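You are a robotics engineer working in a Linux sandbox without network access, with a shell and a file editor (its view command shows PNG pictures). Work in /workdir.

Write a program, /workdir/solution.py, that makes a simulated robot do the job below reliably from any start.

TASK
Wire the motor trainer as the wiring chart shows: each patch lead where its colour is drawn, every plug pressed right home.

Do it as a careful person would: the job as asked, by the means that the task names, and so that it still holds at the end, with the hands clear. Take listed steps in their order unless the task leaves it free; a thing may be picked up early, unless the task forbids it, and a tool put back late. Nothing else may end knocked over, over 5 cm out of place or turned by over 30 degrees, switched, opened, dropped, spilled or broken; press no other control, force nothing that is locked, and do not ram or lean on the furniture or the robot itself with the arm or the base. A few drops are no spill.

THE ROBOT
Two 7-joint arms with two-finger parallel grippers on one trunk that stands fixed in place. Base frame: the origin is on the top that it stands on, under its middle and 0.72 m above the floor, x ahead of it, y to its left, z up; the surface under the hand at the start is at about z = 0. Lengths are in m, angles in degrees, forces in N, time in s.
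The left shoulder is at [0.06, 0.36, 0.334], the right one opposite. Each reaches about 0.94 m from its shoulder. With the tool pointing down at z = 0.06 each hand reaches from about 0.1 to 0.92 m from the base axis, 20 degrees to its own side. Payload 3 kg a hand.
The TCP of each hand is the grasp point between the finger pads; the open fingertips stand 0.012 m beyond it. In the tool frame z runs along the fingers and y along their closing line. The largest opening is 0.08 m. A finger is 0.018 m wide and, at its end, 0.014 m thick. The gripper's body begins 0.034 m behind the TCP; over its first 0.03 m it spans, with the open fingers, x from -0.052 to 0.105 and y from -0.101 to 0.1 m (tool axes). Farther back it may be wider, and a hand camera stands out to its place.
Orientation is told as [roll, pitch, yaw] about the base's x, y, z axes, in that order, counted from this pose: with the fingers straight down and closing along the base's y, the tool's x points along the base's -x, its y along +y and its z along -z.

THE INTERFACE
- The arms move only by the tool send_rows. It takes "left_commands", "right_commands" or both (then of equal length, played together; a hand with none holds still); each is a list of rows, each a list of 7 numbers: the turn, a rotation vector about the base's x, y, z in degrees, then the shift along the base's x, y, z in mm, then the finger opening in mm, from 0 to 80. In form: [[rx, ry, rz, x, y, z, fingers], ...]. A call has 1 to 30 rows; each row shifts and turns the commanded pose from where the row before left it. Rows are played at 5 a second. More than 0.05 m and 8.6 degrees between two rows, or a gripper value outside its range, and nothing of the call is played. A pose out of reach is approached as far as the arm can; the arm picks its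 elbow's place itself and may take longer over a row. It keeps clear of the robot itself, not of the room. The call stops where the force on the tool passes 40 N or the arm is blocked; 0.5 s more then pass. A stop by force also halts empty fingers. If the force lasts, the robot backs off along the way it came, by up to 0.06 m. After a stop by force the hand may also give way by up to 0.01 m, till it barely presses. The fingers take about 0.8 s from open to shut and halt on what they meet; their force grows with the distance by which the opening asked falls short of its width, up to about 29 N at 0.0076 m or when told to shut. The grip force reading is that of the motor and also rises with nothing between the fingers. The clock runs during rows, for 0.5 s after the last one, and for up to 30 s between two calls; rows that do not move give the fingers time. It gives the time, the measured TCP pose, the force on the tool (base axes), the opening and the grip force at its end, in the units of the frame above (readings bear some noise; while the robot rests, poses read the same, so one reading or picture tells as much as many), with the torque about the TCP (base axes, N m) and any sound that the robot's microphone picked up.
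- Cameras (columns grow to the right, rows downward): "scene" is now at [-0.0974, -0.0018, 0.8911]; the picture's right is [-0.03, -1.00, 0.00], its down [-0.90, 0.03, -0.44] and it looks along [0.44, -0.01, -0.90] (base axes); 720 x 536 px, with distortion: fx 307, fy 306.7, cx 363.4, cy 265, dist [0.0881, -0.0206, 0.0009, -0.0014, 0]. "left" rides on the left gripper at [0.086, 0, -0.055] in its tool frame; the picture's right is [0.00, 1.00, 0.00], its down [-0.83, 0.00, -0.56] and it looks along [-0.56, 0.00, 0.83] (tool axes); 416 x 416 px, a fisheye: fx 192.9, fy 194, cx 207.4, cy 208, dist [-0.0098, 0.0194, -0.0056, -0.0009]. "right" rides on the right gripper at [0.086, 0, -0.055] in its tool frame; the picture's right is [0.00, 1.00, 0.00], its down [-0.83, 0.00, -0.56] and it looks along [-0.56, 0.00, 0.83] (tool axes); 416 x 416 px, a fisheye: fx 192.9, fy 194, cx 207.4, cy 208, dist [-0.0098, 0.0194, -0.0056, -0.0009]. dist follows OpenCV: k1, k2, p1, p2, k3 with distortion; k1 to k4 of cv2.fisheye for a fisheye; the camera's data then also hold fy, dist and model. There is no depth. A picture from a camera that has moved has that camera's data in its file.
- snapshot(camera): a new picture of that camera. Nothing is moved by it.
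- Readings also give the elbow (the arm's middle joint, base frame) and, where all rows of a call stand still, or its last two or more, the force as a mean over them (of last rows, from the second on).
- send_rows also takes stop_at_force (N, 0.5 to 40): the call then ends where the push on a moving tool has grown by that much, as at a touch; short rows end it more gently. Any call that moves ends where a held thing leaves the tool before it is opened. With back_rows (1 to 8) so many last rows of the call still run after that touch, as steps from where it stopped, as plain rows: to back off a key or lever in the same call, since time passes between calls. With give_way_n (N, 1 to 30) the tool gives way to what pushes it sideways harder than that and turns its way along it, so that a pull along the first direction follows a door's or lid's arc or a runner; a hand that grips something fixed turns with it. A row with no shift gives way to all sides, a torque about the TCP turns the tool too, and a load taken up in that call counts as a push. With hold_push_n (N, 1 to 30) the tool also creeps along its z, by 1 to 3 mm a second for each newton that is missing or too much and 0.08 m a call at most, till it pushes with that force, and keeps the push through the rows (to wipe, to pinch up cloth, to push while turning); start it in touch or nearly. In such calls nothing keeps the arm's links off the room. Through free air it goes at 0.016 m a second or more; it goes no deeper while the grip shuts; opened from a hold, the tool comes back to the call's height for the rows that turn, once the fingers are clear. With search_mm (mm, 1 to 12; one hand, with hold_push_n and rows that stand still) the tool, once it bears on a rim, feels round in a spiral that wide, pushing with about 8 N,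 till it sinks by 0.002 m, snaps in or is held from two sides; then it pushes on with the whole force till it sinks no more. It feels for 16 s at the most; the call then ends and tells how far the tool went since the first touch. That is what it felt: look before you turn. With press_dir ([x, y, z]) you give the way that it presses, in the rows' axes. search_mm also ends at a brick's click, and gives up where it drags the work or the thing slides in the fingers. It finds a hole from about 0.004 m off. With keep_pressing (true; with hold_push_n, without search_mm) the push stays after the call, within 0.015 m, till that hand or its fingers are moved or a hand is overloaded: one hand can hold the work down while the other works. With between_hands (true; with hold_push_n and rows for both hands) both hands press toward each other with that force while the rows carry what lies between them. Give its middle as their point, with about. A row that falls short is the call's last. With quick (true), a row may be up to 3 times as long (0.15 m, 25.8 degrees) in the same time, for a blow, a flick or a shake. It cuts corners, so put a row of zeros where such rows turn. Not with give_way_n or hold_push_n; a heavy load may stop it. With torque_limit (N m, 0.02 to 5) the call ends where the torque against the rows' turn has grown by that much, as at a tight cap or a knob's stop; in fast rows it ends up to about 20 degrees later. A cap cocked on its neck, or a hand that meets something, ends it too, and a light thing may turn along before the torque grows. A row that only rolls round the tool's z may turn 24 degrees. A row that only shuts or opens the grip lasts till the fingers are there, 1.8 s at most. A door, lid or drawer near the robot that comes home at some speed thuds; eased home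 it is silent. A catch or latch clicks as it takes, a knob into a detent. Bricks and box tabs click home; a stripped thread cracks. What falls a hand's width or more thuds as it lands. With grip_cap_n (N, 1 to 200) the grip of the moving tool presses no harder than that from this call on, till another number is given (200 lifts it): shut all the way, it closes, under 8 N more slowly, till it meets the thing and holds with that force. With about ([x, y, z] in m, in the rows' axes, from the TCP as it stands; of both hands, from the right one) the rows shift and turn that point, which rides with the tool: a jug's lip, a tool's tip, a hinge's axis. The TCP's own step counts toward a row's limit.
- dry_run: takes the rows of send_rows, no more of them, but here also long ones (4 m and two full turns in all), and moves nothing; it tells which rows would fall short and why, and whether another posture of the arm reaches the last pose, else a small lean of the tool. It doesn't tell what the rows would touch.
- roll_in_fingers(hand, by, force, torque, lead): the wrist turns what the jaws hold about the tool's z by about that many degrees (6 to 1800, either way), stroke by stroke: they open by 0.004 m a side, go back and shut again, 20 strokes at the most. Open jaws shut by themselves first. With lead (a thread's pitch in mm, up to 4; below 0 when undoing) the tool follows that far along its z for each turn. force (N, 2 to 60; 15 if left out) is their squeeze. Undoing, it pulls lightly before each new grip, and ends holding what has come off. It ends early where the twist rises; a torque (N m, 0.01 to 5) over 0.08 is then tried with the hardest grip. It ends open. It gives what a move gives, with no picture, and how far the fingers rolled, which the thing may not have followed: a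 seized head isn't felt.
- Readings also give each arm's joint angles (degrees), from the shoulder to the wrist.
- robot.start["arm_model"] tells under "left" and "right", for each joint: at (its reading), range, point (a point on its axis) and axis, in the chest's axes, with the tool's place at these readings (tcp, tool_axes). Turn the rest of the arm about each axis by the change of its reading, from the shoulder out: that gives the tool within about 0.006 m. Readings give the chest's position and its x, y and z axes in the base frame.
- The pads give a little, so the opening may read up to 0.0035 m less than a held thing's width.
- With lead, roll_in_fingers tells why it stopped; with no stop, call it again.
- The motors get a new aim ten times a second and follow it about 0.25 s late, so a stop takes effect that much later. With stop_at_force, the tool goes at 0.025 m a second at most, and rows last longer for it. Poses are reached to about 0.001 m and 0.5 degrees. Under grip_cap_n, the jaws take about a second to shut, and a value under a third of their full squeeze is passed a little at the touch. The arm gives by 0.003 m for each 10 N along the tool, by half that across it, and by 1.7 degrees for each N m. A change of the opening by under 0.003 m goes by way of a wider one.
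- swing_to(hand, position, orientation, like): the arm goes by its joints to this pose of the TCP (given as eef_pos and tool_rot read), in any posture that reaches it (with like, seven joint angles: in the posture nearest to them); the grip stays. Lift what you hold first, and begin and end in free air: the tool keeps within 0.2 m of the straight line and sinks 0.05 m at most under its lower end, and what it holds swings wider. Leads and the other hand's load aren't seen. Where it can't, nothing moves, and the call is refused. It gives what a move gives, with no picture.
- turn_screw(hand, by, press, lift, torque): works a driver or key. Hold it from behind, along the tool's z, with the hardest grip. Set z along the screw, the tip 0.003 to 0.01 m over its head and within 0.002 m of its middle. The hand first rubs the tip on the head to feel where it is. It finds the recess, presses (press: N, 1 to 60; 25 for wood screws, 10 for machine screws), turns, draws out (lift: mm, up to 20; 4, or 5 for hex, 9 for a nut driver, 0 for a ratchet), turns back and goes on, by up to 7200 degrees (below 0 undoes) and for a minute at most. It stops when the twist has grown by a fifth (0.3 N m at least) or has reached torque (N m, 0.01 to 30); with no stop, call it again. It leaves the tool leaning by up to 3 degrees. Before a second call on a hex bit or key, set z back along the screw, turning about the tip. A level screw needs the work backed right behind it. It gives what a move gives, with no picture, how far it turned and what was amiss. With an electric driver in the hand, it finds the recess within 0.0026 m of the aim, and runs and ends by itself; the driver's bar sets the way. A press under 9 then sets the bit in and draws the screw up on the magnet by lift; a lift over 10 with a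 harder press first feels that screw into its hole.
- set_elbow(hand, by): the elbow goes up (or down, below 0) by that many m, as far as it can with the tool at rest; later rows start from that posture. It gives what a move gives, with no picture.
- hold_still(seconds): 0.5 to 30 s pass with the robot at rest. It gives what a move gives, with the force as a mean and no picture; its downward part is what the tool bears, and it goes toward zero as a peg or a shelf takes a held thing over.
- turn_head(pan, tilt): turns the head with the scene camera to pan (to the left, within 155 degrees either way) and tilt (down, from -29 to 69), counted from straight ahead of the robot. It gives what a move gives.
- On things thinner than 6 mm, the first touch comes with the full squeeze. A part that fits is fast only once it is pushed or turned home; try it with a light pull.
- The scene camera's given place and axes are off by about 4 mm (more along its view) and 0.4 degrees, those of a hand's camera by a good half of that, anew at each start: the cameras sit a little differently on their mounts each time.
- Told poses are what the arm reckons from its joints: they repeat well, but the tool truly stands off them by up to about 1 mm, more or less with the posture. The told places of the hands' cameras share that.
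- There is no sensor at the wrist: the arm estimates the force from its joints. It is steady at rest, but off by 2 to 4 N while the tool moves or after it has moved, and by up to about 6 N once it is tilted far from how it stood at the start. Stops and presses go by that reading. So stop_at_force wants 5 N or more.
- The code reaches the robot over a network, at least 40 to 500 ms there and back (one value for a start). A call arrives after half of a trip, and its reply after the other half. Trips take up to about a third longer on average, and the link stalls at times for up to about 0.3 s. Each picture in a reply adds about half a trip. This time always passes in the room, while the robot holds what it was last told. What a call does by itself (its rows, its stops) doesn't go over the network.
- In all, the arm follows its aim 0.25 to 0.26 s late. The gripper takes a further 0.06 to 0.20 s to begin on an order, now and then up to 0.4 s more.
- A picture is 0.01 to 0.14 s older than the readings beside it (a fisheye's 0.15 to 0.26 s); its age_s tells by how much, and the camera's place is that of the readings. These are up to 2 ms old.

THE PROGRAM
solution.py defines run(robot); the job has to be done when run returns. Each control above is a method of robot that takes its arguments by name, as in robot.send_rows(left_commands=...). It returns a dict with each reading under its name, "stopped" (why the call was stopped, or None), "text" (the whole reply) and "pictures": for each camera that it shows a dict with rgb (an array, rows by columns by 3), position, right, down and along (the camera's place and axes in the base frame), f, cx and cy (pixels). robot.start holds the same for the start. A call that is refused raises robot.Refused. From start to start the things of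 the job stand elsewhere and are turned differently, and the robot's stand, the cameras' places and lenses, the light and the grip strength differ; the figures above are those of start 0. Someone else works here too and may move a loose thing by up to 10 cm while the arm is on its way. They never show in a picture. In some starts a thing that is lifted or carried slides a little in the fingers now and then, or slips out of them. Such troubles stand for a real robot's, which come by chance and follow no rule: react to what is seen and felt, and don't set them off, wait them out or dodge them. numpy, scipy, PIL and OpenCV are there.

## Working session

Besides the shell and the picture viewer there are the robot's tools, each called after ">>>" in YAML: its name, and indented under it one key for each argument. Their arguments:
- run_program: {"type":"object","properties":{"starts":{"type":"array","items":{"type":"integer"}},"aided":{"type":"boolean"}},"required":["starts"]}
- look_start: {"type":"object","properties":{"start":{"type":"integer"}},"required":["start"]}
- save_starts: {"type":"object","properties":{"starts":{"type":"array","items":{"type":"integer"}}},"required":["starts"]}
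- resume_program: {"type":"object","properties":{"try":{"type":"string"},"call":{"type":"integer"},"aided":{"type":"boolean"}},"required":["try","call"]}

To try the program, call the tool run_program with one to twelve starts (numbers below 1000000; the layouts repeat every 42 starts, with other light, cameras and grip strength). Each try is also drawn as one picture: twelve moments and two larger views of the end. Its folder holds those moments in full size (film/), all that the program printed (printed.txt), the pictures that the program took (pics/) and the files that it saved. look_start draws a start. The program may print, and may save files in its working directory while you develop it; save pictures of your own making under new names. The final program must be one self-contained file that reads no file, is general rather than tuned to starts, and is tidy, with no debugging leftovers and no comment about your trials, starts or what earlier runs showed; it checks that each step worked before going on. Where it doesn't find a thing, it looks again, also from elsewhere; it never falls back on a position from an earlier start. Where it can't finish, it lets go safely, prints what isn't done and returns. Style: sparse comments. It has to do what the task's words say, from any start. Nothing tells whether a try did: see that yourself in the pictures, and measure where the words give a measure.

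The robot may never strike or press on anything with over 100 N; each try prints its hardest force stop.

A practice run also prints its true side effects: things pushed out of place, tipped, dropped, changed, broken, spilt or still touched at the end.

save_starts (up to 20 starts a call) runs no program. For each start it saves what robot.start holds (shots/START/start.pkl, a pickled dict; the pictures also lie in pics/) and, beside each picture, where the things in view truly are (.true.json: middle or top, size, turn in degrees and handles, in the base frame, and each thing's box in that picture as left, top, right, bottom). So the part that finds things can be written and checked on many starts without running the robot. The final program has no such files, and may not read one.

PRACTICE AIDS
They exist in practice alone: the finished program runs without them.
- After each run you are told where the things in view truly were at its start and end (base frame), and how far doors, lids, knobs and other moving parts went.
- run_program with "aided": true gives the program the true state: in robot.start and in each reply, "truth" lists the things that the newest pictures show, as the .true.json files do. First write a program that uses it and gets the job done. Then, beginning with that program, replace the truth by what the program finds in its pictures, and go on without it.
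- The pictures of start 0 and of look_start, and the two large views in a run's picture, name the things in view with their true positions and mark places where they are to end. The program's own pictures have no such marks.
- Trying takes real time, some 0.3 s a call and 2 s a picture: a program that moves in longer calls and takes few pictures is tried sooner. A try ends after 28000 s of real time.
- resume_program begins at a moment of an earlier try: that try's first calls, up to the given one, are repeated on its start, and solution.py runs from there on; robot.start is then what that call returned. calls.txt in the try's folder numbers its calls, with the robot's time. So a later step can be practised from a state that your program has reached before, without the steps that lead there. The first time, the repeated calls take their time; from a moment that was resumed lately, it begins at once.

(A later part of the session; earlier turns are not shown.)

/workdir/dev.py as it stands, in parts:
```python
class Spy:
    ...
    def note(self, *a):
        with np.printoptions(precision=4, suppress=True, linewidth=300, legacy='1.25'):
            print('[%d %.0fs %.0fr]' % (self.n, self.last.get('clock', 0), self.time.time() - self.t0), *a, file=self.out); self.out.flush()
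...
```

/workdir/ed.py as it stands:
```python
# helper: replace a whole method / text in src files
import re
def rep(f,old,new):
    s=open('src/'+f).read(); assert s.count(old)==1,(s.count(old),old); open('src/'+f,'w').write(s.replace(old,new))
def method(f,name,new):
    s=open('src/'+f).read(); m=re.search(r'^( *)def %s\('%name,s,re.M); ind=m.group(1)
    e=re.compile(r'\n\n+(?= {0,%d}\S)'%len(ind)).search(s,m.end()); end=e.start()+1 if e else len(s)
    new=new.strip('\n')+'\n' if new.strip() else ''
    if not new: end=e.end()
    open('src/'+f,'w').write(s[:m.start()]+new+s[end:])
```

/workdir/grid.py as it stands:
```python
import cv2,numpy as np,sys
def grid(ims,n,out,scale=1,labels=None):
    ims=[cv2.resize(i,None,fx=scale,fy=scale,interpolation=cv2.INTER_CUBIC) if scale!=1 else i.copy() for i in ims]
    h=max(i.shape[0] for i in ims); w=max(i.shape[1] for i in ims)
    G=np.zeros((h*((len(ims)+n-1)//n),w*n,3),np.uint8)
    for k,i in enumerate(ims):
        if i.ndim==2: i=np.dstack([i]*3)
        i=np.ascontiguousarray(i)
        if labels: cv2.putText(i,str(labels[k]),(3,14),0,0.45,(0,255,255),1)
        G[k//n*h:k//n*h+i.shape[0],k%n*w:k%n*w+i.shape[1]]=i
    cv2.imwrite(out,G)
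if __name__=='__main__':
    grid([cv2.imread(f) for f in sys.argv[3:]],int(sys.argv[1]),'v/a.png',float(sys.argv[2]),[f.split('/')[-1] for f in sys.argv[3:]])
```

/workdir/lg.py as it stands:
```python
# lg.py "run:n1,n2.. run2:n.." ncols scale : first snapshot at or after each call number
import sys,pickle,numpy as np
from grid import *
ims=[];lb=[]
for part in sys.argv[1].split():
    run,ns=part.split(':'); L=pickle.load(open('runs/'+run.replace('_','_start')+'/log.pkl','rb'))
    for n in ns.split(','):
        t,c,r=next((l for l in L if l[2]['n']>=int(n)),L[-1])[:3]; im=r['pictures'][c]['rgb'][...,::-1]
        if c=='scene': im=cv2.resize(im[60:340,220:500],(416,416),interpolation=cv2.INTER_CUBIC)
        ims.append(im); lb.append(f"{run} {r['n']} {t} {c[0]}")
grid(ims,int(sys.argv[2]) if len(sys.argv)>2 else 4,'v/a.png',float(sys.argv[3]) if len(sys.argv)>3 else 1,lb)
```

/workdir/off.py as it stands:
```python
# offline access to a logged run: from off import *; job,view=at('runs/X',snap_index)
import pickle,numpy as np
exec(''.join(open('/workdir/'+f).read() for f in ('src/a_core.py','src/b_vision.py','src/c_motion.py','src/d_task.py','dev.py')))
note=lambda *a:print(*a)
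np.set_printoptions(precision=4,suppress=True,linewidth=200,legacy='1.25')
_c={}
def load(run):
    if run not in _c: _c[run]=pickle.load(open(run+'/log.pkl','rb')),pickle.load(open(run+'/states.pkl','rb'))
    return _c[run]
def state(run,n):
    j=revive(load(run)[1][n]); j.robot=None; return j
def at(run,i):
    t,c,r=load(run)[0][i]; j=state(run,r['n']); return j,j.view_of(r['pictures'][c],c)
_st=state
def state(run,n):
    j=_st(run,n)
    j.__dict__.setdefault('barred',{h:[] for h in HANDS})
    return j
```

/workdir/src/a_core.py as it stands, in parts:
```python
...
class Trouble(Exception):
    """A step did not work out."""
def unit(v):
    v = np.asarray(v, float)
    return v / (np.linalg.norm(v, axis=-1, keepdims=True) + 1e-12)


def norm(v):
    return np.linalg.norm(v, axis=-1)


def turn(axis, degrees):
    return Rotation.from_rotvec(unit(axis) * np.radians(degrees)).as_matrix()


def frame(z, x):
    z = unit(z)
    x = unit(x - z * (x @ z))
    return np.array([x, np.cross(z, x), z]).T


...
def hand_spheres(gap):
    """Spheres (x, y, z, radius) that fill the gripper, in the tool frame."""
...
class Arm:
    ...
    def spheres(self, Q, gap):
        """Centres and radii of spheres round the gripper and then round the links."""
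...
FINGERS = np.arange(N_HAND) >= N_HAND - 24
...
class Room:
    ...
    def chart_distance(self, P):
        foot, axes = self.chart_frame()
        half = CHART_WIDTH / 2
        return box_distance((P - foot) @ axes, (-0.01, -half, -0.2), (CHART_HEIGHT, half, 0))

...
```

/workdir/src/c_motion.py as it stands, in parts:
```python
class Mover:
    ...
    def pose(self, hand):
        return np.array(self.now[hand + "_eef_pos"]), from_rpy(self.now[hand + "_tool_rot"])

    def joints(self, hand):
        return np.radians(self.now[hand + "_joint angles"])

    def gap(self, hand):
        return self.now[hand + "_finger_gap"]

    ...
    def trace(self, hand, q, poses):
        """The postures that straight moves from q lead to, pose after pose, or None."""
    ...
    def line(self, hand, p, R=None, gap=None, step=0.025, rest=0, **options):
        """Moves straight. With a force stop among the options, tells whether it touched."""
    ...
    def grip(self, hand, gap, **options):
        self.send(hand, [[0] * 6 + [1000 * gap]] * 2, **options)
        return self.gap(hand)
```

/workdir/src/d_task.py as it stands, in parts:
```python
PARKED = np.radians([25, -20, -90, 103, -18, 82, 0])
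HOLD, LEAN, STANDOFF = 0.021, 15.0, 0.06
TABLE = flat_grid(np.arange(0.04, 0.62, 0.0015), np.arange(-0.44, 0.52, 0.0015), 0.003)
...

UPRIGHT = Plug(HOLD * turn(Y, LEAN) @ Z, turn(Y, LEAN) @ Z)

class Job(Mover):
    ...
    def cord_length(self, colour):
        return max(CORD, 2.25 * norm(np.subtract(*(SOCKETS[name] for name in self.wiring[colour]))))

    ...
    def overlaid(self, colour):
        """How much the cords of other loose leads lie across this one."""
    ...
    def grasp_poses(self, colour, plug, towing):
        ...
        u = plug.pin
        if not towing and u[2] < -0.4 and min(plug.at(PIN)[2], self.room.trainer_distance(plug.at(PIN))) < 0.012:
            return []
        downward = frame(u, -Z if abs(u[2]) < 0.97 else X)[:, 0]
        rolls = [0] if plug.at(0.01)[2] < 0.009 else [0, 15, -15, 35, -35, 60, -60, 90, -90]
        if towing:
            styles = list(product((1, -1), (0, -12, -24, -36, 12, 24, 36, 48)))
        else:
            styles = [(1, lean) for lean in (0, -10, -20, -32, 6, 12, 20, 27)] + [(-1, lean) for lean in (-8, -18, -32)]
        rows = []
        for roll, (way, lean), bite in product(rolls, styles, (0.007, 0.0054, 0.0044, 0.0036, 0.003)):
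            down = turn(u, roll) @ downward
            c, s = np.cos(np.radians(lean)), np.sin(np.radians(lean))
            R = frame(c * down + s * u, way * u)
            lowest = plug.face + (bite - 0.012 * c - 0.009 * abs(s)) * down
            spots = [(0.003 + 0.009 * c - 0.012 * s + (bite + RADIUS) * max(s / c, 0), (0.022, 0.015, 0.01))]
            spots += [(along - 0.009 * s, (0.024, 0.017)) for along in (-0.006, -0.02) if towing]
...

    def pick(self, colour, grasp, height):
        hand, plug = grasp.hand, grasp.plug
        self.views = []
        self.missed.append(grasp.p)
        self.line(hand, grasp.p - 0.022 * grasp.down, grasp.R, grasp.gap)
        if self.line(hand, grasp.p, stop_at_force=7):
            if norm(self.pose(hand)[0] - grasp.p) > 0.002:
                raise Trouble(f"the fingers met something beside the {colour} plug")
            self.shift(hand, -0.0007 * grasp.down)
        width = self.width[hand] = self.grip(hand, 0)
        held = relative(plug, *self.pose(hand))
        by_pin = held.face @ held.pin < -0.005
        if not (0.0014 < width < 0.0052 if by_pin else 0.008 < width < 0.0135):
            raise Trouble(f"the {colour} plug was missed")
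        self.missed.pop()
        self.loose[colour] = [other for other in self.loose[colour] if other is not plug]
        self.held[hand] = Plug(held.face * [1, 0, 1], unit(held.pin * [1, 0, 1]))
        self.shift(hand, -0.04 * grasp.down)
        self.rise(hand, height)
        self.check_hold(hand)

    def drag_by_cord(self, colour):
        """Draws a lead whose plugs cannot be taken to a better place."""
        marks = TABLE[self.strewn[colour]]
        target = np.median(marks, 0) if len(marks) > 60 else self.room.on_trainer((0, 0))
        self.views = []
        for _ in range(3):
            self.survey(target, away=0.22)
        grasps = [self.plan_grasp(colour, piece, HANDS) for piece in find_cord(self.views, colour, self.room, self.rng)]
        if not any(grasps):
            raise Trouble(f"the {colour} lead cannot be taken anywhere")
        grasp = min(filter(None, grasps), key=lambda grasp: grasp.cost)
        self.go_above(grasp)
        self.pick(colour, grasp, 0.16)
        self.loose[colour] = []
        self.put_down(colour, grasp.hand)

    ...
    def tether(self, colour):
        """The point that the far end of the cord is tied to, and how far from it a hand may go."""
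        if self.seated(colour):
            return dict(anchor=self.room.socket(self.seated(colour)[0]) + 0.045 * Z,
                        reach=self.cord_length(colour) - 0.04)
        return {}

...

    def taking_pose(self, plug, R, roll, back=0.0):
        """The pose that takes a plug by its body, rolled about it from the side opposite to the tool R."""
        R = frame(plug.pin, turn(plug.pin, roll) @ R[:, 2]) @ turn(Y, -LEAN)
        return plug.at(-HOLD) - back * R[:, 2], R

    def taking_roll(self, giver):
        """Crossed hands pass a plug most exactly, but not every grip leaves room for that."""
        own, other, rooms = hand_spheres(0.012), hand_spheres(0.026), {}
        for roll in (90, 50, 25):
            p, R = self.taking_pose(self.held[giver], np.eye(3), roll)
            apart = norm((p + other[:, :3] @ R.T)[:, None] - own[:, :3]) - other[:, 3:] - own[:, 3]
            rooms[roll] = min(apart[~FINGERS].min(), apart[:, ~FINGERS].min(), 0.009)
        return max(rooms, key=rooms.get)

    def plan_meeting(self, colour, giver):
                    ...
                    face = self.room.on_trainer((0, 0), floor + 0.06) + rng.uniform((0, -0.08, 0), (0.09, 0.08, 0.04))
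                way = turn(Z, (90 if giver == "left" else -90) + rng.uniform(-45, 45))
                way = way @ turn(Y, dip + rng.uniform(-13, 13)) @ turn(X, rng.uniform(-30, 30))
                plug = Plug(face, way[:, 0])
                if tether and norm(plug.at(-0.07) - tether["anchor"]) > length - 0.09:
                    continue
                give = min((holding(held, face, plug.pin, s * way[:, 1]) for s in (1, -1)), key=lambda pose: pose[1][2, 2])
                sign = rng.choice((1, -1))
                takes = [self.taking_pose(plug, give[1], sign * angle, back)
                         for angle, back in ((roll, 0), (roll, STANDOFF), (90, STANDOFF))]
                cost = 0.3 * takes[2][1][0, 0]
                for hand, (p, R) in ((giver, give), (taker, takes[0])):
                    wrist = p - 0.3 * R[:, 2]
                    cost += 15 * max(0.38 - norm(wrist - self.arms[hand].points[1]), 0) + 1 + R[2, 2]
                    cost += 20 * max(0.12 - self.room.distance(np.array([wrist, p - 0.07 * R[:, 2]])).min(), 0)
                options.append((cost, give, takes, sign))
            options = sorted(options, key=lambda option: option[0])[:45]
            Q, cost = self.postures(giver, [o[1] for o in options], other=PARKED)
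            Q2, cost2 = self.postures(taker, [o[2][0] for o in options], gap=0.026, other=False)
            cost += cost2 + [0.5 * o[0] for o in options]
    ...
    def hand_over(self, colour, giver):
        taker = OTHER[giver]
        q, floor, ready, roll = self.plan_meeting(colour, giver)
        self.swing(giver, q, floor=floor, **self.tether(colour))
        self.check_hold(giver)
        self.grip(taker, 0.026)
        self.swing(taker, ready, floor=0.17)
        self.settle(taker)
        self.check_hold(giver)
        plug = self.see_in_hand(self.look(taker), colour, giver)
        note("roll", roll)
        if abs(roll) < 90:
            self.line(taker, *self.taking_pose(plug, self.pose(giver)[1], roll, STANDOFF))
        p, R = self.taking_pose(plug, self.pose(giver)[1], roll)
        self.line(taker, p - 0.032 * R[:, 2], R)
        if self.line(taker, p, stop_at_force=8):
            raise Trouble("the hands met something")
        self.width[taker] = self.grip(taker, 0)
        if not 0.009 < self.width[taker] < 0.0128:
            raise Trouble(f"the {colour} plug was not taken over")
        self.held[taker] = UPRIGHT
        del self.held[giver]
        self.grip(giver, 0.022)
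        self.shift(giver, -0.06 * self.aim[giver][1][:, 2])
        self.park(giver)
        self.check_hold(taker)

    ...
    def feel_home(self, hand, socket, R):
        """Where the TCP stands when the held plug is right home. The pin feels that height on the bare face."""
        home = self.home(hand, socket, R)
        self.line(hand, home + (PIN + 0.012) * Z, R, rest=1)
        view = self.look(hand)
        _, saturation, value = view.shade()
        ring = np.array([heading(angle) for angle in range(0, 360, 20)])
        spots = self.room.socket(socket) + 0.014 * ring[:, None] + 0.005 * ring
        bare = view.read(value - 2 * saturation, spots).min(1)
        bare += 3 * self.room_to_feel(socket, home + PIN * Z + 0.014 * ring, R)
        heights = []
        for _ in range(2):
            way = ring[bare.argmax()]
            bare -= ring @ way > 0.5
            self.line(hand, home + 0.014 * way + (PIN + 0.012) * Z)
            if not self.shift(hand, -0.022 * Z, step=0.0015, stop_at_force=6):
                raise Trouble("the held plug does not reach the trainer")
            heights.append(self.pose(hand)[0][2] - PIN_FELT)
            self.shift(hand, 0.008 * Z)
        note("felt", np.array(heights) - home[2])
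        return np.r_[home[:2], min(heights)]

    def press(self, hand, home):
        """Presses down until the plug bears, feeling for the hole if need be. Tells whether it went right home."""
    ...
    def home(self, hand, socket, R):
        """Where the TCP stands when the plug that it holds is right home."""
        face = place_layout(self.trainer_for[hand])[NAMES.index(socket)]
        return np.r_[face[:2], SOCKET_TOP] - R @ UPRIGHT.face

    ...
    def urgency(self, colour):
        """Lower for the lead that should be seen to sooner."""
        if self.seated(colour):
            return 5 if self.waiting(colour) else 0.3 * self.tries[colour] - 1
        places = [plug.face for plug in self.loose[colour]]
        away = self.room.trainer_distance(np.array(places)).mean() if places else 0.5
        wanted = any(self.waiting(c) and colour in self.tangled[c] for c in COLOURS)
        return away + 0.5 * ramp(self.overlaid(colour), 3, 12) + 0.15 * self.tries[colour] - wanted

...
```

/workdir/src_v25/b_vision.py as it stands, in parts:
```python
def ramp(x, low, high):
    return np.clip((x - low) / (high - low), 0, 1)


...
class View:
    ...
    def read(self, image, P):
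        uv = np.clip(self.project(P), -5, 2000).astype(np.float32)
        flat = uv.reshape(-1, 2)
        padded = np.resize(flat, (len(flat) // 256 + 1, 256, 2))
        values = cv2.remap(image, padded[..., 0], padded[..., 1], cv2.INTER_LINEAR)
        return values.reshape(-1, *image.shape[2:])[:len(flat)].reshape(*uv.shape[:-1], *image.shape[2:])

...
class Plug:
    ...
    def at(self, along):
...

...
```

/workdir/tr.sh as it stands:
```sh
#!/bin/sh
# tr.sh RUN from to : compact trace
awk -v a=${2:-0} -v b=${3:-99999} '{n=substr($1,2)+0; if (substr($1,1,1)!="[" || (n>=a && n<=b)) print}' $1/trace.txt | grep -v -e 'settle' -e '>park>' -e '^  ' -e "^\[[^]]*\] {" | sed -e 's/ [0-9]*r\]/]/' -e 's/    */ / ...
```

```bash
cd /workdir && cat > e.py <<'EOF'
from ed import *
rep('d_task.py','HOLD, LEAN, STANDOFF = 0.021, 15.0, 0.06','HOLD = 0.021')
rep('d_task.py','UPRIGHT = Plug(HOLD * turn(Y, LEAN) @ Z, turn(Y, LEAN) @ Z)','UPRIGHT = Plug(HOLD * Z, Z)')
rep('d_task.py','(0, -10, -20, -32, 6, 12, 20, 27)','(0, -10, -20, -32, 6, 12, 20)')
method('d_task.py','taking_pose','')
method('d_task.py','taking_roll','''
    def taking_way(self, plug, R, roll):
        """Poses that lead to the body of a plug held by the tool R: to look, to close in, to grip.

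        The hand comes slantwise, with its camera uppermost, so that the cord runs out
        between the fingers at the back and is not folded against the plug.
        """
        poses = []
        for angle, back, over in ((90 * np.sign(roll), 0.065, 0.015), (roll, 0.06, 0.027), (roll, 0, 0)):
            tool = frame(plug.pin, turn(plug.pin, angle) @ R[:, 2])
            poses.append((plug.at(-HOLD - back) + over * tool[:, 0], tool))
        return poses

    def taking_roll(self, giver):
        """The turn about the plug that leaves room between the hands."""
        own, other, rooms = hand_spheres(0.004), hand_spheres(0.026), {}
        for roll in (135, 150):
            p, R = self.taking_way(self.held[giver], np.eye(3), roll)[-1]
            apart = norm((p + other[:, :3] @ R.T)[:, None] - own[:, :3]) - other[:, 3:] - own[:, 3]
            rooms[roll] = min(apart[~FINGERS].min(), apart[:, ~FINGERS].min(), 0.012)
        return max(rooms, key=rooms.get)
''')
rep('d_task.py','''                takes = [self.taking_pose(plug, give[1], sign * angle, back)
                         for angle, back in ((roll, 0), (roll, STANDOFF), (90, STANDOFF))]
                cost = 0.3 * takes[2][1][0, 0]
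''','''                takes = self.taking_way(plug, give[1], sign * roll)[::-1]
                fall = unit(tether["anchor"] - plug.at(-0.06)) - Z if tether else -Z
                cost = 5 * (1 + frame(plug.pin, fall)[:, 0] @ takes[0][1][:, 0])
''')
rep('d_task.py','''        if abs(roll) < 90:
            self.line(taker, *self.taking_pose(plug, self.pose(giver)[1], roll, STANDOFF))
        p, R = self.taking_pose(plug, self.pose(giver)[1], roll)
        self.line(taker, p - 0.032 * R[:, 2], R)
''','''        _, (near, R), (p, _) = self.taking_way(plug, self.pose(giver)[1], roll)
        self.line(taker, near, R)
        self.line(taker, (near + p) / 2)
''')
rep('d_task.py','''        if not (0.0014 < width < 0.0052 if by_pin else 0.008 < width < 0.0135):''','''        least, most = (0.001, 0.0052) if by_cord else (0.0022, 0.0052) if by_pin else (0.008, 0.0135)
        if not least < width < most:''')
rep('d_task.py','def pick(self, colour, grasp, height):','def pick(self, colour, grasp, height, by_cord=False):')
rep('d_task.py','self.pick(colour, grasp, 0.16)','self.pick(colour, grasp, 0.16, by_cord=True)')
rep('d_task.py','''        note("felt", np.array(heights) - home[2])
''','''        note("felt", np.array(heights) - home[2])
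        if abs(min(heights) - home[2]) > 0.0055:
            raise Trouble("the plug has shifted in the fingers")
''')
rep('d_task.py','''        return away + 0.5 * ramp(self.overlaid(colour), 3, 12) + 0.15 * self.tries[colour] - wanted''','''        covered = 0.5 * ramp(self.overlaid(colour), 3, 12)
        return away + covered + 2 * self.cord_length(colour) + 0.15 * self.tries[colour] - wanted''')
EOF
python3 e.py; grep -n "LEAN\|STANDOFF" src/*.py | grep -v CHART; ./tr.sh runs/025_start27 0 1250 130 | grep -v "F \[" | grep -v "snap \|felt\|roll\|in hand\|short\|^\[[0-9]* [0-9]*s\] [A-Z+0]" | cut -c1-170 | uniq -f2 | head -90
```

```text
[47 65s] ===== black
[51 70s] black [(([0.2045, 0.2434, 0.0061]), ([-0.9899, -0.1404, -0.019 ]), 0.76), (([0.2004, 0.2732, 0.0061]), ([-0.991 , -0.134 
[51 70s] cost 4.398514537029112 0 V
[63 92s] ===== red
[68 100s] red [(([0.125 , 0.2102, 0.0055]), ([-0.9793, -0.2024, -0.0016]), 0.89), (([0.1188, 0.2395, 0.0055]), ([-0.9823, -0.1873,
[68 100s] cost inf None
[94 141s] ===== blue
[98 146s] blue [(([0.1073, 0.04  , 0.0061]), ([-0.9964, -0.0848,  0.0057]), 0.89), (([0.1099, 0.0106, 0.0056]), ([-0.997 , -0.077 
[98 146s] cost 3.8154284667555705 None
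[117 176s] ===== green
[125 191s] green [(([ 0.078 , -0.1019,  0.0056]), ([-0.9558, -0.2939,  0.0033]), 0.77), (([ 0.0876, -0.1306,  0.0056]), ([-0.9511,
[125 191s] cost 4.951901380552684 None
[144 218s] ===== yellow
[148 223s] yellow [(([0.2629, 0.3364, 0.0055]), ([-0.9998, -0.0218,  0.0016]), 0.82), (([0.2622, 0.3663, 0.0055]), ([-0.9996, -0.0
[148 223s] cost 3.2665364240954755 PWM
[185 296s] ===== orange
[190 305s] orange [(([ 0.2364, -0.2521,  0.0057]), ([-0.9568,  0.2907,  0.0075]), 0.78), (([ 0.2278, -0.2803,  0.0056]), ([-0.9523
[190 305s] cost 1.541475835904798 ENC
[232 380s] ===== orange
[235 385s] orange [(([ 0.26  , -0.2572,  0.0055]), ([ 0.1248, -0.9922, -0.0012]), 0.79)] {'green', 'yellow'}
[235 385s] cost 1.7026947131260946 COUNT
[279 461s] ===== black
[282 469s] black [(([0.1963, 0.2403, 0.0078]), ([-0.9981,  0.0142,  0.0604]), 0.8), (([0.1977, 0.2764, 0.0078]), ([-0.9963,  0.037
[282 469s] cost 3.3895921005302525 None
[301 496s] ===== blue
[304 502s] blue [(([0.1138, 0.0493, 0.0057]), ([-0.6124, -0.7905, -0.0082]), 0.83), (([0.1639, 0.1933, 0.0066]), ([ 0.4251,  0.865
[304 502s] cost 3.63899033861347 None
[327 542s] ===== yellow
[330 546s] yellow [(([0.4134, 0.4045, 0.0055]), ([ 0.0178,  0.9998, -0.0054]), 0.81), (([0.4034, 0.2964, 0.0056]), ([ 0.8372, -0.5
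[330 546s] cost 1.535860642597053 PWM
[373 622s] ===== yellow
[376 627s] yellow [(([0.3102, 0.3058, 0.0061]), ([-0.1081,  0.9941,  0.0089]), 0.83)] {'black'}
[376 627s] cost 2.4314285904086193 IN
[387 650s] ===== yellow
[390 654s] yellow [(([0.3098, 0.3065, 0.0055]), ([-0.0761,  0.9923, -0.0975]), 0.74)] {'black'}
[390 654s] cost 4.378983504233673 None
[409 683s] ===== yellow
[415 696s] yellow [(([0.3705, 0.329 , 0.0059]), ([ 0.2601,  0.9656, -0.0042]), 0.85)] {'black'}
[415 696s] cost 1.500430334477529 IN
[461 769s] ===== green
[469 786s] green [(([ 0.0865, -0.1295,  0.0057]), ([-0.9832, -0.1822,  0.0083]), 0.81), (([ 0.0807, -0.1017,  0.0059]), ([-0.9893,
[469 786s] cost 5.2833320095809295 None
[493 818s] ===== red
[501 834s] red [(([0.121 , 0.1996, 0.0056]), ([-0.1113,  0.9938, -0.0073]), 0.85), (([0.13  , 0.2177, 0.0055]), ([-0.4916,  0.8708
[501 834s] cost 5.209301814913906 None
[519 861s] ===== black
[522 864s] black [(([0.1739, 0.2367, 0.0056]), ([-0.5625, -0.8268,  0.0025]), 0.77), (([0.3405, 0.2431, 0.0065]), ([ 0.6538, -0.75
[522 864s] cost 1.547736046708484 0 V
[563 934s] ===== black
[566 940s] black [(([0.3664, 0.2912, 0.0057]), ([0.6305, 0.7762, 0.0063]), 0.87)] {'red'}
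[566 940s] ===== red
[569 943s] red [(([0.2275, 0.3721, 0.0056]), ([-0.1844,  0.9828, -0.0131]), 0.82), (([0.1108, 0.2107, 0.0055]), ([-0.9911,  0.131 
[569 943s] cost 5.19696890835496 None
[582 969s] ===== red
[587 980s] red [(([0.1115, 0.2096, 0.0057]), ([-0.9923,  0.1235,  0.007 ]), 0.89), (([0.2284, 0.3719, 0.0055]), ([-0.1719,  0.9847
[587 980s] cost inf None
[611 1010s] ===== red
[614 1012s] red [(([0.1537, 0.3083, 0.0073]), ([-0.9947,  0.0807,  0.0631]), 0.91), (([0.1638, 0.2802, 0.0071]), ([-0.9244,  0.380
[614 1012s] cost 4.359436241768931 None
[633 1041s] ===== red
[636 1044s] red [(([0.2782, 0.3583, 0.0063]), ([0.8132, 0.5818, 0.0115]), 0.9), (([0.1515, 0.3316, 0.0068]), ([-0.9618,  0.2721, -
[636 1044s] cost 2.7263530459262175 +12
[682 1131s] ===== red
[685 1137s] red [(([0.4303, 0.3435, 0.0059]), ([ 0.5816,  0.8132, -0.0209]), 0.81)] set()
[685 1137s] cost inf None
[728 1253s] ===== red
[732 1260s] red [(([0.4128, 0.3749, 0.0055]), ([ 0.7787,  0.6274, -0.0028]), 0.84), (([0.2482, 0.2968, 0.0056]), ([ 0.4969, -0.867
[732 1260s] cost 1.519956094575771 +12
[745 1290s] ===== red
[748 1294s] red [(([0.4122, 0.3744, 0.0055]), ([ 0.7744,  0.6327, -0.0088]), 0.87), (([0.2477, 0.2958, 0.0056]), ([ 0.4426, -0.896
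[748 1294s] cost 2.3004387940109767 +12
[780 1349s] ===== red
[785 1357s] red [(([0.3368, 0.2245, 0.0056]), ([ 0.999 , -0.0438,  0.0004]), 0.67), (([0.3292, 0.3672, 0.0055]), ([-0.6271,  0.778
[785 1357s] cost 1.8379525257041975 +12
[800 1383s] ===== red
[803 1388s] red [(([0.3463, 0.3493, 0.0057]), ([ 0.735 , -0.6781,  0.0036]), 0.67), (([0.3357, 0.225 , 0.0055]), ([ 0.9987, -0.050
[803 1388s] cost 1.708047593413904 +12
[844 1463s] ===== red
[849 1471s] red [(([0.3027, 0.3678, 0.0059]), ([ 0.9669, -0.2548,  0.0121]), 0.71), (([0.2588, 0.3733, 0.0055]), ([-1. ,  0.0029, 
[849 1471s] cost 2.0588618238782357 +12
[874 1525s] ===== black
[877 1529s] black [(([0.3736, 0.2949, 0.0065]), ([0.7042, 0.7092, 0.0334]), 0.83)] set()
[877 1529s] cost 1.4684774071831745 GND
[911 1585s] ===== black
[915 1591s] black [(([0.3863, 0.2559, 0.0059]), ([0.1352, 0.9907, 0.0125]), 0.73)] set()
[915 1591s] cost 1.818227284532 GND
[950 1646s] ===== black
[954 1652s] black [(([0.3819, 0.2658, 0.0055]), ([-0.5765,  0.8171, -0.0006]), 0.77)] set()
[954 1652s] cost 1.2913775771140523 GND
[988 1709s] ===== black
```

View /workdir/runs/025_start27/film.png

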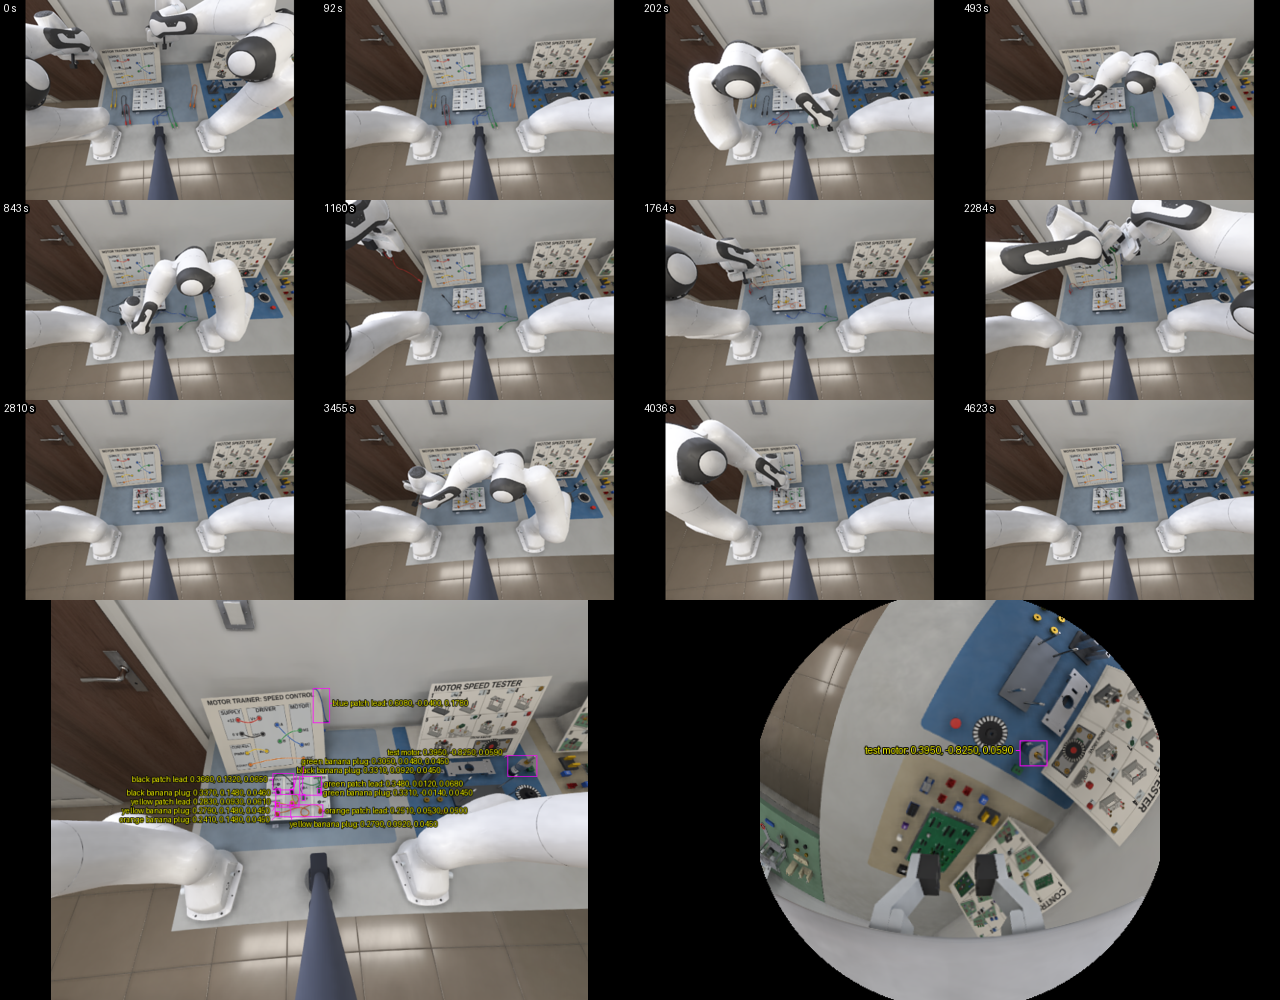

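```bash
cd /workdir && grep -n "limit at [0-9]* N" runs/025_start27/trace.txt | sed -e 's/ [0-9]*r\]/]/' -e 's/    */ /g' -e 's/stopped.*limit//' | cut -c1-150 | tail -12; ./tr.sh runs/025_start27 47 185 135 | grep -v "survey\|snap " | cut -d' ' -f1,3-
```

```text
1015:[841 1460s] recover>withdraw>park>swing><genexpr> r [0.6126, -0.2149, 0.4748] [-14, 1, 91] F [0.9, -4.0, -0.3] gap 0.0196  at 40 N (the readings 
1017:[842 1461s] recover>withdraw>park>swing><genexpr> r [0.6127, -0.222, 0.4754] [-14, 1, 89] F [-1.8, -3.2, 0.1] gap 0.0196  at 40 N (the readings a
1020:[844 1463s] recover>withdraw r [0.6128, -0.2272, 0.4768] [-14, 1, 88] F [-5.4, -3.9, -0.1] gap 0.0196  at 40 N (the readings are fro
1024:[845 1464s] locate>survey>swing><genexpr> r [0.6141, -0.2089, 0.4717] [-16, 0, 85] F [-3.0, -2.9, -0.7] gap 0.0196  at 40 N (the readings are fro
1026:[846 1466s] locate>survey>swing><genexpr> r [0.6141, -0.1776, 0.4608] [-16, -2, 80] F [-1.3, -2.2, 0.5] gap 0.0196  at 40 N (the readings are fro
1317:[1081 1857s] insert>let_go>rise>line r [0.3275, 0.0655, 0.128] [0, -15, 90] F [1.0, -2.9, -0.1] gap 0.0198 heard: pop  at 42 N (the reading
1817:[1501 2534s] locate>survey>swing><genexpr> r [0.5992, -0.136, 0.2386] [2, 11, -69] F [-1.0, -3.2, -0.2] gap 0.0226  at 40 N (the readings are fro
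1819:[1502 2536s] locate>survey>swing><genexpr> r [0.6026, -0.1332, 0.2325] [8, 18, -63] F [1.0, -3.1, -1.3] gap 0.0226  at 42 N (the readings are fro
1841:[1518 2561s] locate>survey>swing><genexpr> r [0.6122, -0.233, 0.2503] [9, 6, -55] F [0.1, -2.3, -0.5] gap 0.0226  at 169 N (the readings are fr
1843:[1519 2562s] locate>survey>swing><genexpr> r [0.6124, -0.2313, 0.248] [9, 7, -55] F [0.6, -2.7, -0.7] gap 0.0226  at 40 N (the readings are fro
3207:[2725 4589s] locate>survey>swing><genexpr> r [0.6096, -0.2383, 0.1359] [-17, 21, 51] F [-2.0, -0.7, 1.1] gap 0.0196  at 40 N (the readings are fr
3215:[2732 4599s] locate>survey>swing><genexpr> r [0.6413, -0.0995, 0.2533] [9, 7, -23] F [-1.5, -3.6, 0.7] gap 0.0196  at 40 N (the readings are fro
[47 ===== black
[51 black [(([0.2045, 0.2434, 0.0061]), ([-0.9899, -0.1404, -0.019 ]), 0.76), (([0.2004, 0.2732, 0.0061]), ([-0.991 , -0.134 , -0.
[51 cost 4.398514537029112 0 V
[52 aim_at>go_above>grip r [0.226, 0.3024, 0.1536] [-15, 15, 10] F [-1.1, -1.6, -1.3] gap 0.0153 
[53 aim_at>go_above>swing><genexpr> r [0.2145, 0.2138, 0.1866] [-3, 12, 9] F [-1.0, 0.4, 0.0] gap 0.0153 
[54 aim_at>go_above>swing><genexpr> r [0.1922, 0.2422, 0.0751] [0, 11, 8] F [-1.7, -1.5, 1.0] gap 0.0153 
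[57 pick>line r [0.1924, 0.2418, 0.0368] [0, 11, 8] F [0.4, -1.5, 0.7] gap 0.0153 
[58 pick>line r [0.1924, 0.242, 0.017] [0, 11, 8] F [-0.7, -3.7, 2.2] gap 0.0152 the force on the tool changed by as much as was a
[58 TROUBLE the fingers met something beside the black plug
[59 recover>withdraw>line r [0.2024, 0.2431, 0.0656] [0, 11, 8] F [-0.2, -2.5, -1.8] gap 0.0153 
[60 recover>withdraw>rise>line r [0.2021, 0.2431, 0.2592] [0, 11, 8] F [1.1, -2.9, -2.4] gap 0.0153 
[63 ===== red
[68 red [(([0.125 , 0.2102, 0.0055]), ([-0.9793, -0.2024, -0.0016]), 0.89), (([0.1188, 0.2395, 0.0055]), ([-0.9823, -0.1873, -0.0
[68 cost inf None
[79 drag_by_cord>go_above>grip r [0.1936, 0.2428, 0.152] [-8, -3, -78] F [-1.5, -2.8, -0.8] gap 0.0223 
[80 drag_by_cord>go_above>swing><genexpr> r [0.2236, 0.2046, 0.1654] [0, -20, -169] F [0.1, -1.8, -1.3] gap 0.0223 
[81 drag_by_cord>go_above>swing><genexpr> r [0.1826, 0.2209, 0.0751] [0, -20, -169] F [0.2, -3.4, 0.3] gap 0.0223 
[82 drag_by_cord>pick>line r [0.1822, 0.2212, 0.0372] [0, -20, -169] F [1.6, -1.9, 0.5] gap 0.0223 
[83 drag_by_cord>pick>line r [0.1819, 0.2206, 0.0149] [0, -20, -169] F [-0.1, -2.0, -0.4] gap 0.0223 
[84 drag_by_cord>pick>grip r [0.1822, 0.2207, 0.0152] [0, -20, -169] F [-0.6, -2.3, -1.3] gap 0.0021 
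[85 drag_by_cord>pick>line r [0.182, 0.2201, 0.0554] [0, -20, -169] F [0.6, -2.9, -1.3] gap 0.002 
[86 drag_by_cord>pick>rise>line r [0.1829, 0.2208, 0.1611] [0, -20, -169] F [-0.5, -1.6, -2.1] gap 0.002 
[87 drag_by_cord>put_down>swing><genexpr> r [0.1431, 0.1442, 0.1613] [0, -20, 107] F [0.5, -2.9, -1.0] gap 0.002 
[88 drag_by_cord>put_down>line r [0.1429, 0.1447, 0.0337] [0, -20, 107] F [0.2, -2.7, 0.5] gap 0.0019 
[89 drag_by_cord>put_down>line r [0.143, 0.145, 0.0182] [0, -20, 107] F [-0.4, -2.2, 0.7] gap 0.0019 
[90 drag_by_cord>put_down>let_go>grip r [0.143, 0.145, 0.0182] [0, -20, 107] F [0.0, -2.4, 0.0] gap 0.02 
[91 drag_by_cord>put_down>let_go>line r [0.1429, 0.1447, 0.0434] [0, -20, 107] F [-1.5, -2.8, -1.2] gap 0.0199 
[92 drag_by_cord>put_down>let_go>rise>line r [0.1433, 0.145, 0.1403] [0, -20, 107] F [0.5, -4.2, -1.5] gap 0.0199 
[94 ===== blue
[98 blue [(([0.1073, 0.04  , 0.0061]), ([-0.9964, -0.0848,  0.0057]), 0.89), (([0.1099, 0.0106, 0.0056]), ([-0.997 , -0.077 , -0.
[98 cost 3.8154284667555705 None
[99 aim_at>go_above>grip r [0.1746, 0.0146, 0.1705] [14, 2, 40] F [0.4, -2.6, -1.6] gap 0.0169 
[100 aim_at>go_above>swing><genexpr> r [0.181, 0.0041, 0.1664] [10, -2, 108] F [0.0, -1.0, -1.6] gap 0.0169 
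[101 aim_at>go_above>swing><genexpr> r [0.1302, 0.012, 0.0732] [0, 0, -175] F [0.9, -2.6, 0.0] gap 0.0169 
[104 pick>line r [0.1304, 0.0119, 0.035] [0, 0, -175] F [0.3, -2.6, 0.7] gap 0.0169 
[105 pick>line r [0.1301, 0.0121, 0.013] [0, 0, -176] F [0.6, -2.0, 1.1] gap 0.0169 
[106 pick>grip r [0.13, 0.0121, 0.013] [0, 0, -176] F [0.1, -2.1, 1.5] gap 0.0106 
[107 pick>line r [0.1309, 0.0119, 0.0527] [0, 0, -176] F [-0.1, -2.6, -0.4] gap 0.0106 
[108 pick>rise>line r [0.1308, 0.0119, 0.07] [0, 0, -176] F [-0.9, -2.1, -1.7] gap 0.0106 
[109 put_down>swing><genexpr> r [0.2168, 0.0524, 0.0932] [0, 0, 155] F [0.0, -1.5, -0.7] gap 0.0104 
[110 put_down>swing><genexpr> r [0.1577, 0.1732, 0.12] [0, 0, 81] F [0.1, -3.6, -2.6] gap 0.0106 
[111 put_down>line r [0.1584, 0.173, 0.0298] [0, 0, 80] F [-1.4, -2.5, -0.4] gap 0.0106 
[112 put_down>line r [0.1578, 0.1735, 0.0162] [0, 0, 80] F [-2.1, -2.5, 1.9] gap 0.0106 the force on the tool changed by as much 
[113 put_down>let_go>grip r [0.1585, 0.1733, 0.0161] [0, 0, 80] F [-0.5, -2.6, 0.9] gap 0.0195 
[114 put_down>let_go>line r [0.1583, 0.1735, 0.0406] [0, 0, 80] F [0.0, -2.1, -0.9] gap 0.0196 
[115 put_down>let_go>rise>line r [0.1584, 0.1731, 0.1397] [0, 0, 80] F [-0.8, -2.5, -1.5] gap 0.0196 
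[117 ===== green
[125 green [(([ 0.078 , -0.1019,  0.0056]), ([-0.9558, -0.2939,  0.0033]), 0.77), (([ 0.0876, -0.1306,  0.0056]), ([-0.9511, -0.3
[125 cost 4.951901380552684 None
[126 aim_at>go_above>grip l [0.1897, -0.1219, 0.1637] [0, 14, -6] F [3.1, 1.6, -1.0] gap 0.0169 
[127 aim_at>go_above>swing><genexpr> l [0.0984, -0.1269, 0.0763] [0, 36, 18] F [2.7, -0.7, 0.0] gap 0.0169 
[130 aim_at>go_above>grip l [0.0986, -0.127, 0.0765] [0, 36, 18] F [2.9, -0.7, 0.0] gap 0.0219 
[131 aim_at>go_above>swing><genexpr> l [0.1194, -0.1611, 0.1505] [7, 31, 18] F [2.0, 0.3, 0.9] gap 0.0219 
[132 aim_at>go_above>swing><genexpr> l [0.0992, -0.1453, 0.0783] [15, 15, 18] F [1.9, -0.5, 1.3] gap 0.0219 
[135 aim_at>go_above>grip l [0.099, -0.1452, 0.0783] [15, 15, 18] F [1.8, -0.6, 1.2] gap 0.0169 
[136 aim_at>go_above>swing><genexpr> l [0.1179, -0.1584, 0.1515] [0, 27, 18] F [1.3, -0.5, -0.7] gap 0.0169 
[137 aim_at>go_above>swing><genexpr> l [0.1013, -0.1262, 0.0756] [0, 28, 18] F [2.3, -1.2, 0.7] gap 0.0169 
[139 TROUBLE the green plug could not be made out
[140 recover>withdraw>line l [0.1229, -0.1186, 0.1199] [0, 28, 18] F [1.8, 0.5, -2.8] gap 0.0169 
[141 recover>withdraw>rise>line l [0.1229, -0.1186, 0.2198] [0, 28, 18] F [2.5, 0.8, -1.6] gap 0.0169 
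[144 ===== yellow
[148 yellow [(([0.2629, 0.3364, 0.0055]), ([-0.9998, -0.0218,  0.0016]), 0.82), (([0.2622, 0.3663, 0.0055]), ([-0.9996, -0.0252, 
[148 cost 3.2665364240954755 PWM
[151 aim_at>go_above>grip r [0.2081, -0.8941, 0.413] [2, 4, -61] F [-0.5, -2.9, -1.1] gap 0.0146 
[152 aim_at>go_above>swing><genexpr> r [0.5365, -0.3784, 0.4828] [-29, 14, 44] F [-0.3, -1.0, 0.2] gap 0.0146 
[153 aim_at>go_above>swing><genexpr> r [0.3264, 0.058, 0.4015] [-3, 22, 148] F [-0.9, -1.5, -0.1] gap 0.0146 
[154 aim_at>go_above>swing><genexpr> r [0.2491, 0.3355, 0.0738] [0, 8, -179] F [-1.1, -3.7, 0.0] gap 0.0146 
[157 pick>line r [0.2485, 0.3352, 0.0357] [0, 10, -179] F [-1.5, -2.9, 0.5] gap 0.0146 
[158 pick>line r [0.2488, 0.3353, 0.0141] [0, 10, -179] F [-0.2, -2.7, 2.0] gap 0.0146 
[159 pick>grip r [0.2488, 0.3352, 0.014] [0, 10, -179] F [-0.4, -2.3, 2.1] gap 0.0025 
[160 pick>line r [0.2476, 0.335, 0.0535] [0, 10, -179] F [-0.2, -1.6, -1.1] gap 0.0025 
[161 pick>rise>line r [0.248, 0.3352, 0.0797] [0, 10, -179] F [-0.1, -2.5, -0.7] gap 0.0025 
[162 hand_over>swing><genexpr> r [0.3523, 0.1346, 0.4186] [16, 50, -125] F [-0.6, -1.6, -1.7] gap 0.0025 
[163 hand_over>grip l [0.2074, 0.8941, 0.4127] [-2, 4, 61] F [2.6, -0.4, -0.6] gap 0.0259 
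[164 hand_over>swing><genexpr> l [0.3886, 0.2034, 0.4723] [-50, -20, -36] F [1.8, 0.5, -1.5] gap 0.0259 
[166 in hand [ 0.0015 -0.0003  0.0542] 0.8000850585818259
[166 roll -50
[167 hand_over>line l [0.3994, 0.2052, 0.4612] [-46, -50, -65] F [3.0, -0.3, -2.4] gap 0.0259 
[168 hand_over>line l [0.3876, 0.1837, 0.4485] [-46, -50, -65] F [3.6, 2.9, -1.3] gap 0.026 
[169 hand_over>line l [0.3736, 0.158, 0.4344] [-46, -50, -65] F [2.0, 0.6, -2.4] gap 0.0259 
[170 hand_over>grip l [0.3737, 0.1581, 0.4343] [-46, -50, -65] F [2.4, -0.1, -2.5] gap 0.0111 
[171 hand_over>grip r [0.3521, 0.135, 0.4184] [16, 50, -125] F [0.2, -1.2, -1.5] gap 0.0226 
[172 hand_over>line r [0.3132, 0.1082, 0.4556] [16, 50, -125] F [-0.3, -2.0, -2.1] gap 0.0226 
[175 TROUBLE no room to let the yellow lead down
[176 recover>put_down>swing><genexpr> l [0.382, 0.3136, 0.434] [0, 30, 103] F [3.2, -1.6, -0.7] gap 0.011 
[177 recover>put_down>line l [0.3821, 0.3141, 0.0446] [0, 30, 103] F [1.9, 0.4, -0.2] gap 0.011 
[178 recover>put_down>line l [0.3823, 0.3138, 0.0303] [0, 30, 103] F [1.7, 0.5, -1.3] gap 0.011 
[179 recover>put_down>let_go>grip l [0.3823, 0.3139, 0.0303] [0, 30, 103] F [1.7, 0.8, -1.4] gap 0.02 
[180 recover>put_down>let_go>line l [0.3815, 0.3139, 0.0555] [0, 30, 103] F [2.7, -1.0, -2.3] gap 0.02 
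[181 recover>put_down>let_go>rise>line l [0.3813, 0.3139, 0.14] [0, 30, 104] F [2.4, -0.2, -3.9] gap 0.02 
[184 recover>withdraw>rise>line l [0.3816, 0.3139, 0.26] [0, 30, 103] F [3.2, 0.6, -2.8] gap 0.02 
[185 ===== orange
```

```bash
cd /workdir && cat > t20.py <<'EOF'
from off import *
for run,ns in (('runs/025_start27',(840,844,846,1501,1502,1518,2725,2732)),('runs/025_start14',(752,))):
    S=load(run)[1]
    for n in ns:
        if n not in S: print(n,'none'); continue
        j=state(run,n); h='left' if '14' in run else 'right'
        P,r=j.arms[h].spheres(j.joints(h)[None],j.gap(h)); P=P[0]
        i=(P[:,0]+r).argmax(); print(run[-7:],n,'max x',round((P[:,0]+r).max(),3),i,P[i],'chart',(j.room.chart_distance(P)-r).min().round(3),j.room.chart)
EOF
python3 t20.py; ls shots | head -50 | tr '\n' ' '; python3 - <<'EOF'
import pickle,glob,json
f=sorted(glob.glob('/workdir/shots/27/pics/*scene*true*'))
print(f); d=json.load(open(f[0])); print([ (x['name'] if isinstance(x,dict) and 'name' in x else x) for x in (d if isinstance(d,list) else d.get('things',d))][:40])
EOF
```

```text
start27 840 max x 0.7 11 [ 0.6867 -0.2063  0.5383] chart 0.255 [0.4741 0.1644 3.6889]
start27 844 max x 0.7 0 [ 0.6867 -0.2205  0.5445] chart 0.273 [0.4741 0.1644 3.6889]
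start27 846 max x 0.699 0 [ 0.6862 -0.184   0.5302] chart 0.227 [0.4741 0.1644 3.6889]
start27 1501 max x 0.7 26 [ 0.6686 -0.1245  0.3158] chart 0.067 [0.4741 0.1644 3.6889]
start27 1502 max x 0.699 26 [ 0.6683 -0.1286  0.3128] chart 0.07 [0.4741 0.1644 3.6889]
start27 1518 max x 0.699 10 [ 0.6859 -0.1991  0.3093] chart 0.145 [0.4741 0.1644 3.6889]
start27 2725 max x 0.698 22 [ 0.6668 -0.2416  0.2224] chart 0.078 [0.4741 0.1644 3.6889]
start27 2732 max x 0.705 26 [ 0.6741 -0.0483  0.3384] chart 0.037 [0.4741 0.1644 3.6889]
start14 752 max x 0.723 11 [0.71   0.5421 0.2244] chart 0.164 [ 0.5391  0.0591 -0.6968]
0 1 10 11 12 13 14 15 16 17 18 19 2 20 21 22 23 24 25 26 27 28 29 3 30 31 32 33 34 35 36 37 38 39 4 5 6 7 8 9 ['/workdir/shots/27/pics/000_scene.true.json']
['red patch lead', 'red banana plug', 'red banana plug', 'black patch lead', 'black banana plug', 'black banana plug', 'yellow patch lead', 'yellow banana plug', 'yellow banana plug', 'blue patch lead', 'blue banana plug', 'blue banana plug', 'green patch lead', 'green banana plug', 'green banana plug', 'orange patch lead']
```

```bash
cd /workdir && python3 - <<'EOF'
import re,subprocess
args=[]
for s in (0,2,3,4,5,9,12,14,16,18,22,27):
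    L=open(f'runs/025_start{s}/trace.txt').read().split('\n')
    ns=[]
    for i,l in enumerate(L):
        if 'CROSS' in l and 'nan' not in l:
            m=next((x for x in L[i+1:i+12] if ' snap ' in x or 'CROSS' in x),'')
            if ' snap ' in m: ns.append(m[1:].split()[0]); print(s,l.split(']',1)[1],ns[-1])
    order=[l.split()[-1][0:3] for l in L if '=====' in l][:14]; print(s,' '.join(order))
    if ns: args.append(f'025_{s}:'+','.join(ns))
subprocess.run(['python3','lg.py',' '.join(args),'6','0.78'])
EOF
```

```text
0  CROSS red yellow [0.3001 0.2039 0.003 ] 41
0  CROSS orange red [0.2999 0.2054 0.003 ] 44
0  CROSS orange yellow [0.3021 0.2025 0.003 ] 47
0  CROSS black red [0.3423 0.2185 0.003 ] 50
0  CROSS black orange [0.322 0.22  0.003] 53
0  CROSS black blue [ 0.2931 -0.1188  0.003 ] 56
0  CROSS black yellow [0.205  0.2609 0.003 ] 59
0 blu blu blu blu bla bla red red gre gre yel ora ora gre
2  CROSS green orange [ 0.3925 -0.2525  0.003 ] 41
2  CROSS black yellow [0.4523 0.3111 0.003 ] 47
2  CROSS black red [0.3657 0.2245 0.003 ] 50
2 blu blu blu gre gre gre gre gre gre blu blu bla bla bla
3  CROSS black red [0.276  0.1863 0.003 ] 41
3 gre gre gre bla bla red red bla blu blu blu blu blu blu
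4  CROSS orange yellow [0.429  0.4233 0.003 ] 44
4  CROSS blue orange [ 0.3086 -0.1529  0.003 ] 48
4  CROSS blue green [ 0.3675 -0.1852  0.003 ] 51
4 blu blu ora ora blu yel yel yel yel yel ora yel bla ora
5  CROSS green orange [ 0.3915 -0.1995  0.003 ] 41
5  CROSS black red [0.2693 0.1743 0.003 ] 44
5  CROSS black blue [ 0.3932 -0.1187  0.003 ] 47
5 blu blu gre gre ora ora yel yel yel yel red red bla bla
9  CROSS blue green [ 0.2714 -0.1404  0.003 ] 42
9  CROSS black red [0.2059 0.1445 0.003 ] 45
9 red red bla bla red bla blu blu bla gre gre blu gre blu
12 red red blu blu bla bla gre gre ora ora yel yel
14  CROSS green orange [ 0.3963 -0.23    0.003 ] 41
14  CROSS black blue [ 0.2821 -0.1183  0.003 ] 45
14 ora ora blu blu bla blu bla gre gre gre gre gre gre bla
16  CROSS blue green [ 0.242  -0.0655  0.003 ] 42
16  CROSS black red [0.2815 0.2556 0.003 ] 45
16  CROSS black green [ 0.3433 -0.0638  0.003 ] 48
16 red red bla bla bla bla bla red bla gre gre bla blu gre
18  CROSS black yellow [0.2537 0.2286 0.003 ] 41
18  CROSS black blue [ 0.3109 -0.1159  0.003 ] 45
18 yel yel bla yel yel bla blu blu bla yel gre gre red red
22  CROSS blue green [ 0.2851 -0.1447  0.003 ] 41
22  CROSS black yellow [0.2558 0.2613 0.003 ] 45
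22  CROSS black blue [ 0.2808 -0.1188  0.003 ] 48
22  CROSS black green [ 0.3115 -0.1177  0.003 ] 51
22 blu blu gre gre bla gre blu bla bla red red bla yel yel
27  CROSS blue green [ 0.1997 -0.0728  0.003 ] 41
27  CROSS black green [ 0.2295 -0.0694  0.003 ] 44
27  CROSS black red [0.2841 0.2538 0.003 ] 47
27 bla red blu gre yel ora ora bla blu yel yel yel yel gre
```

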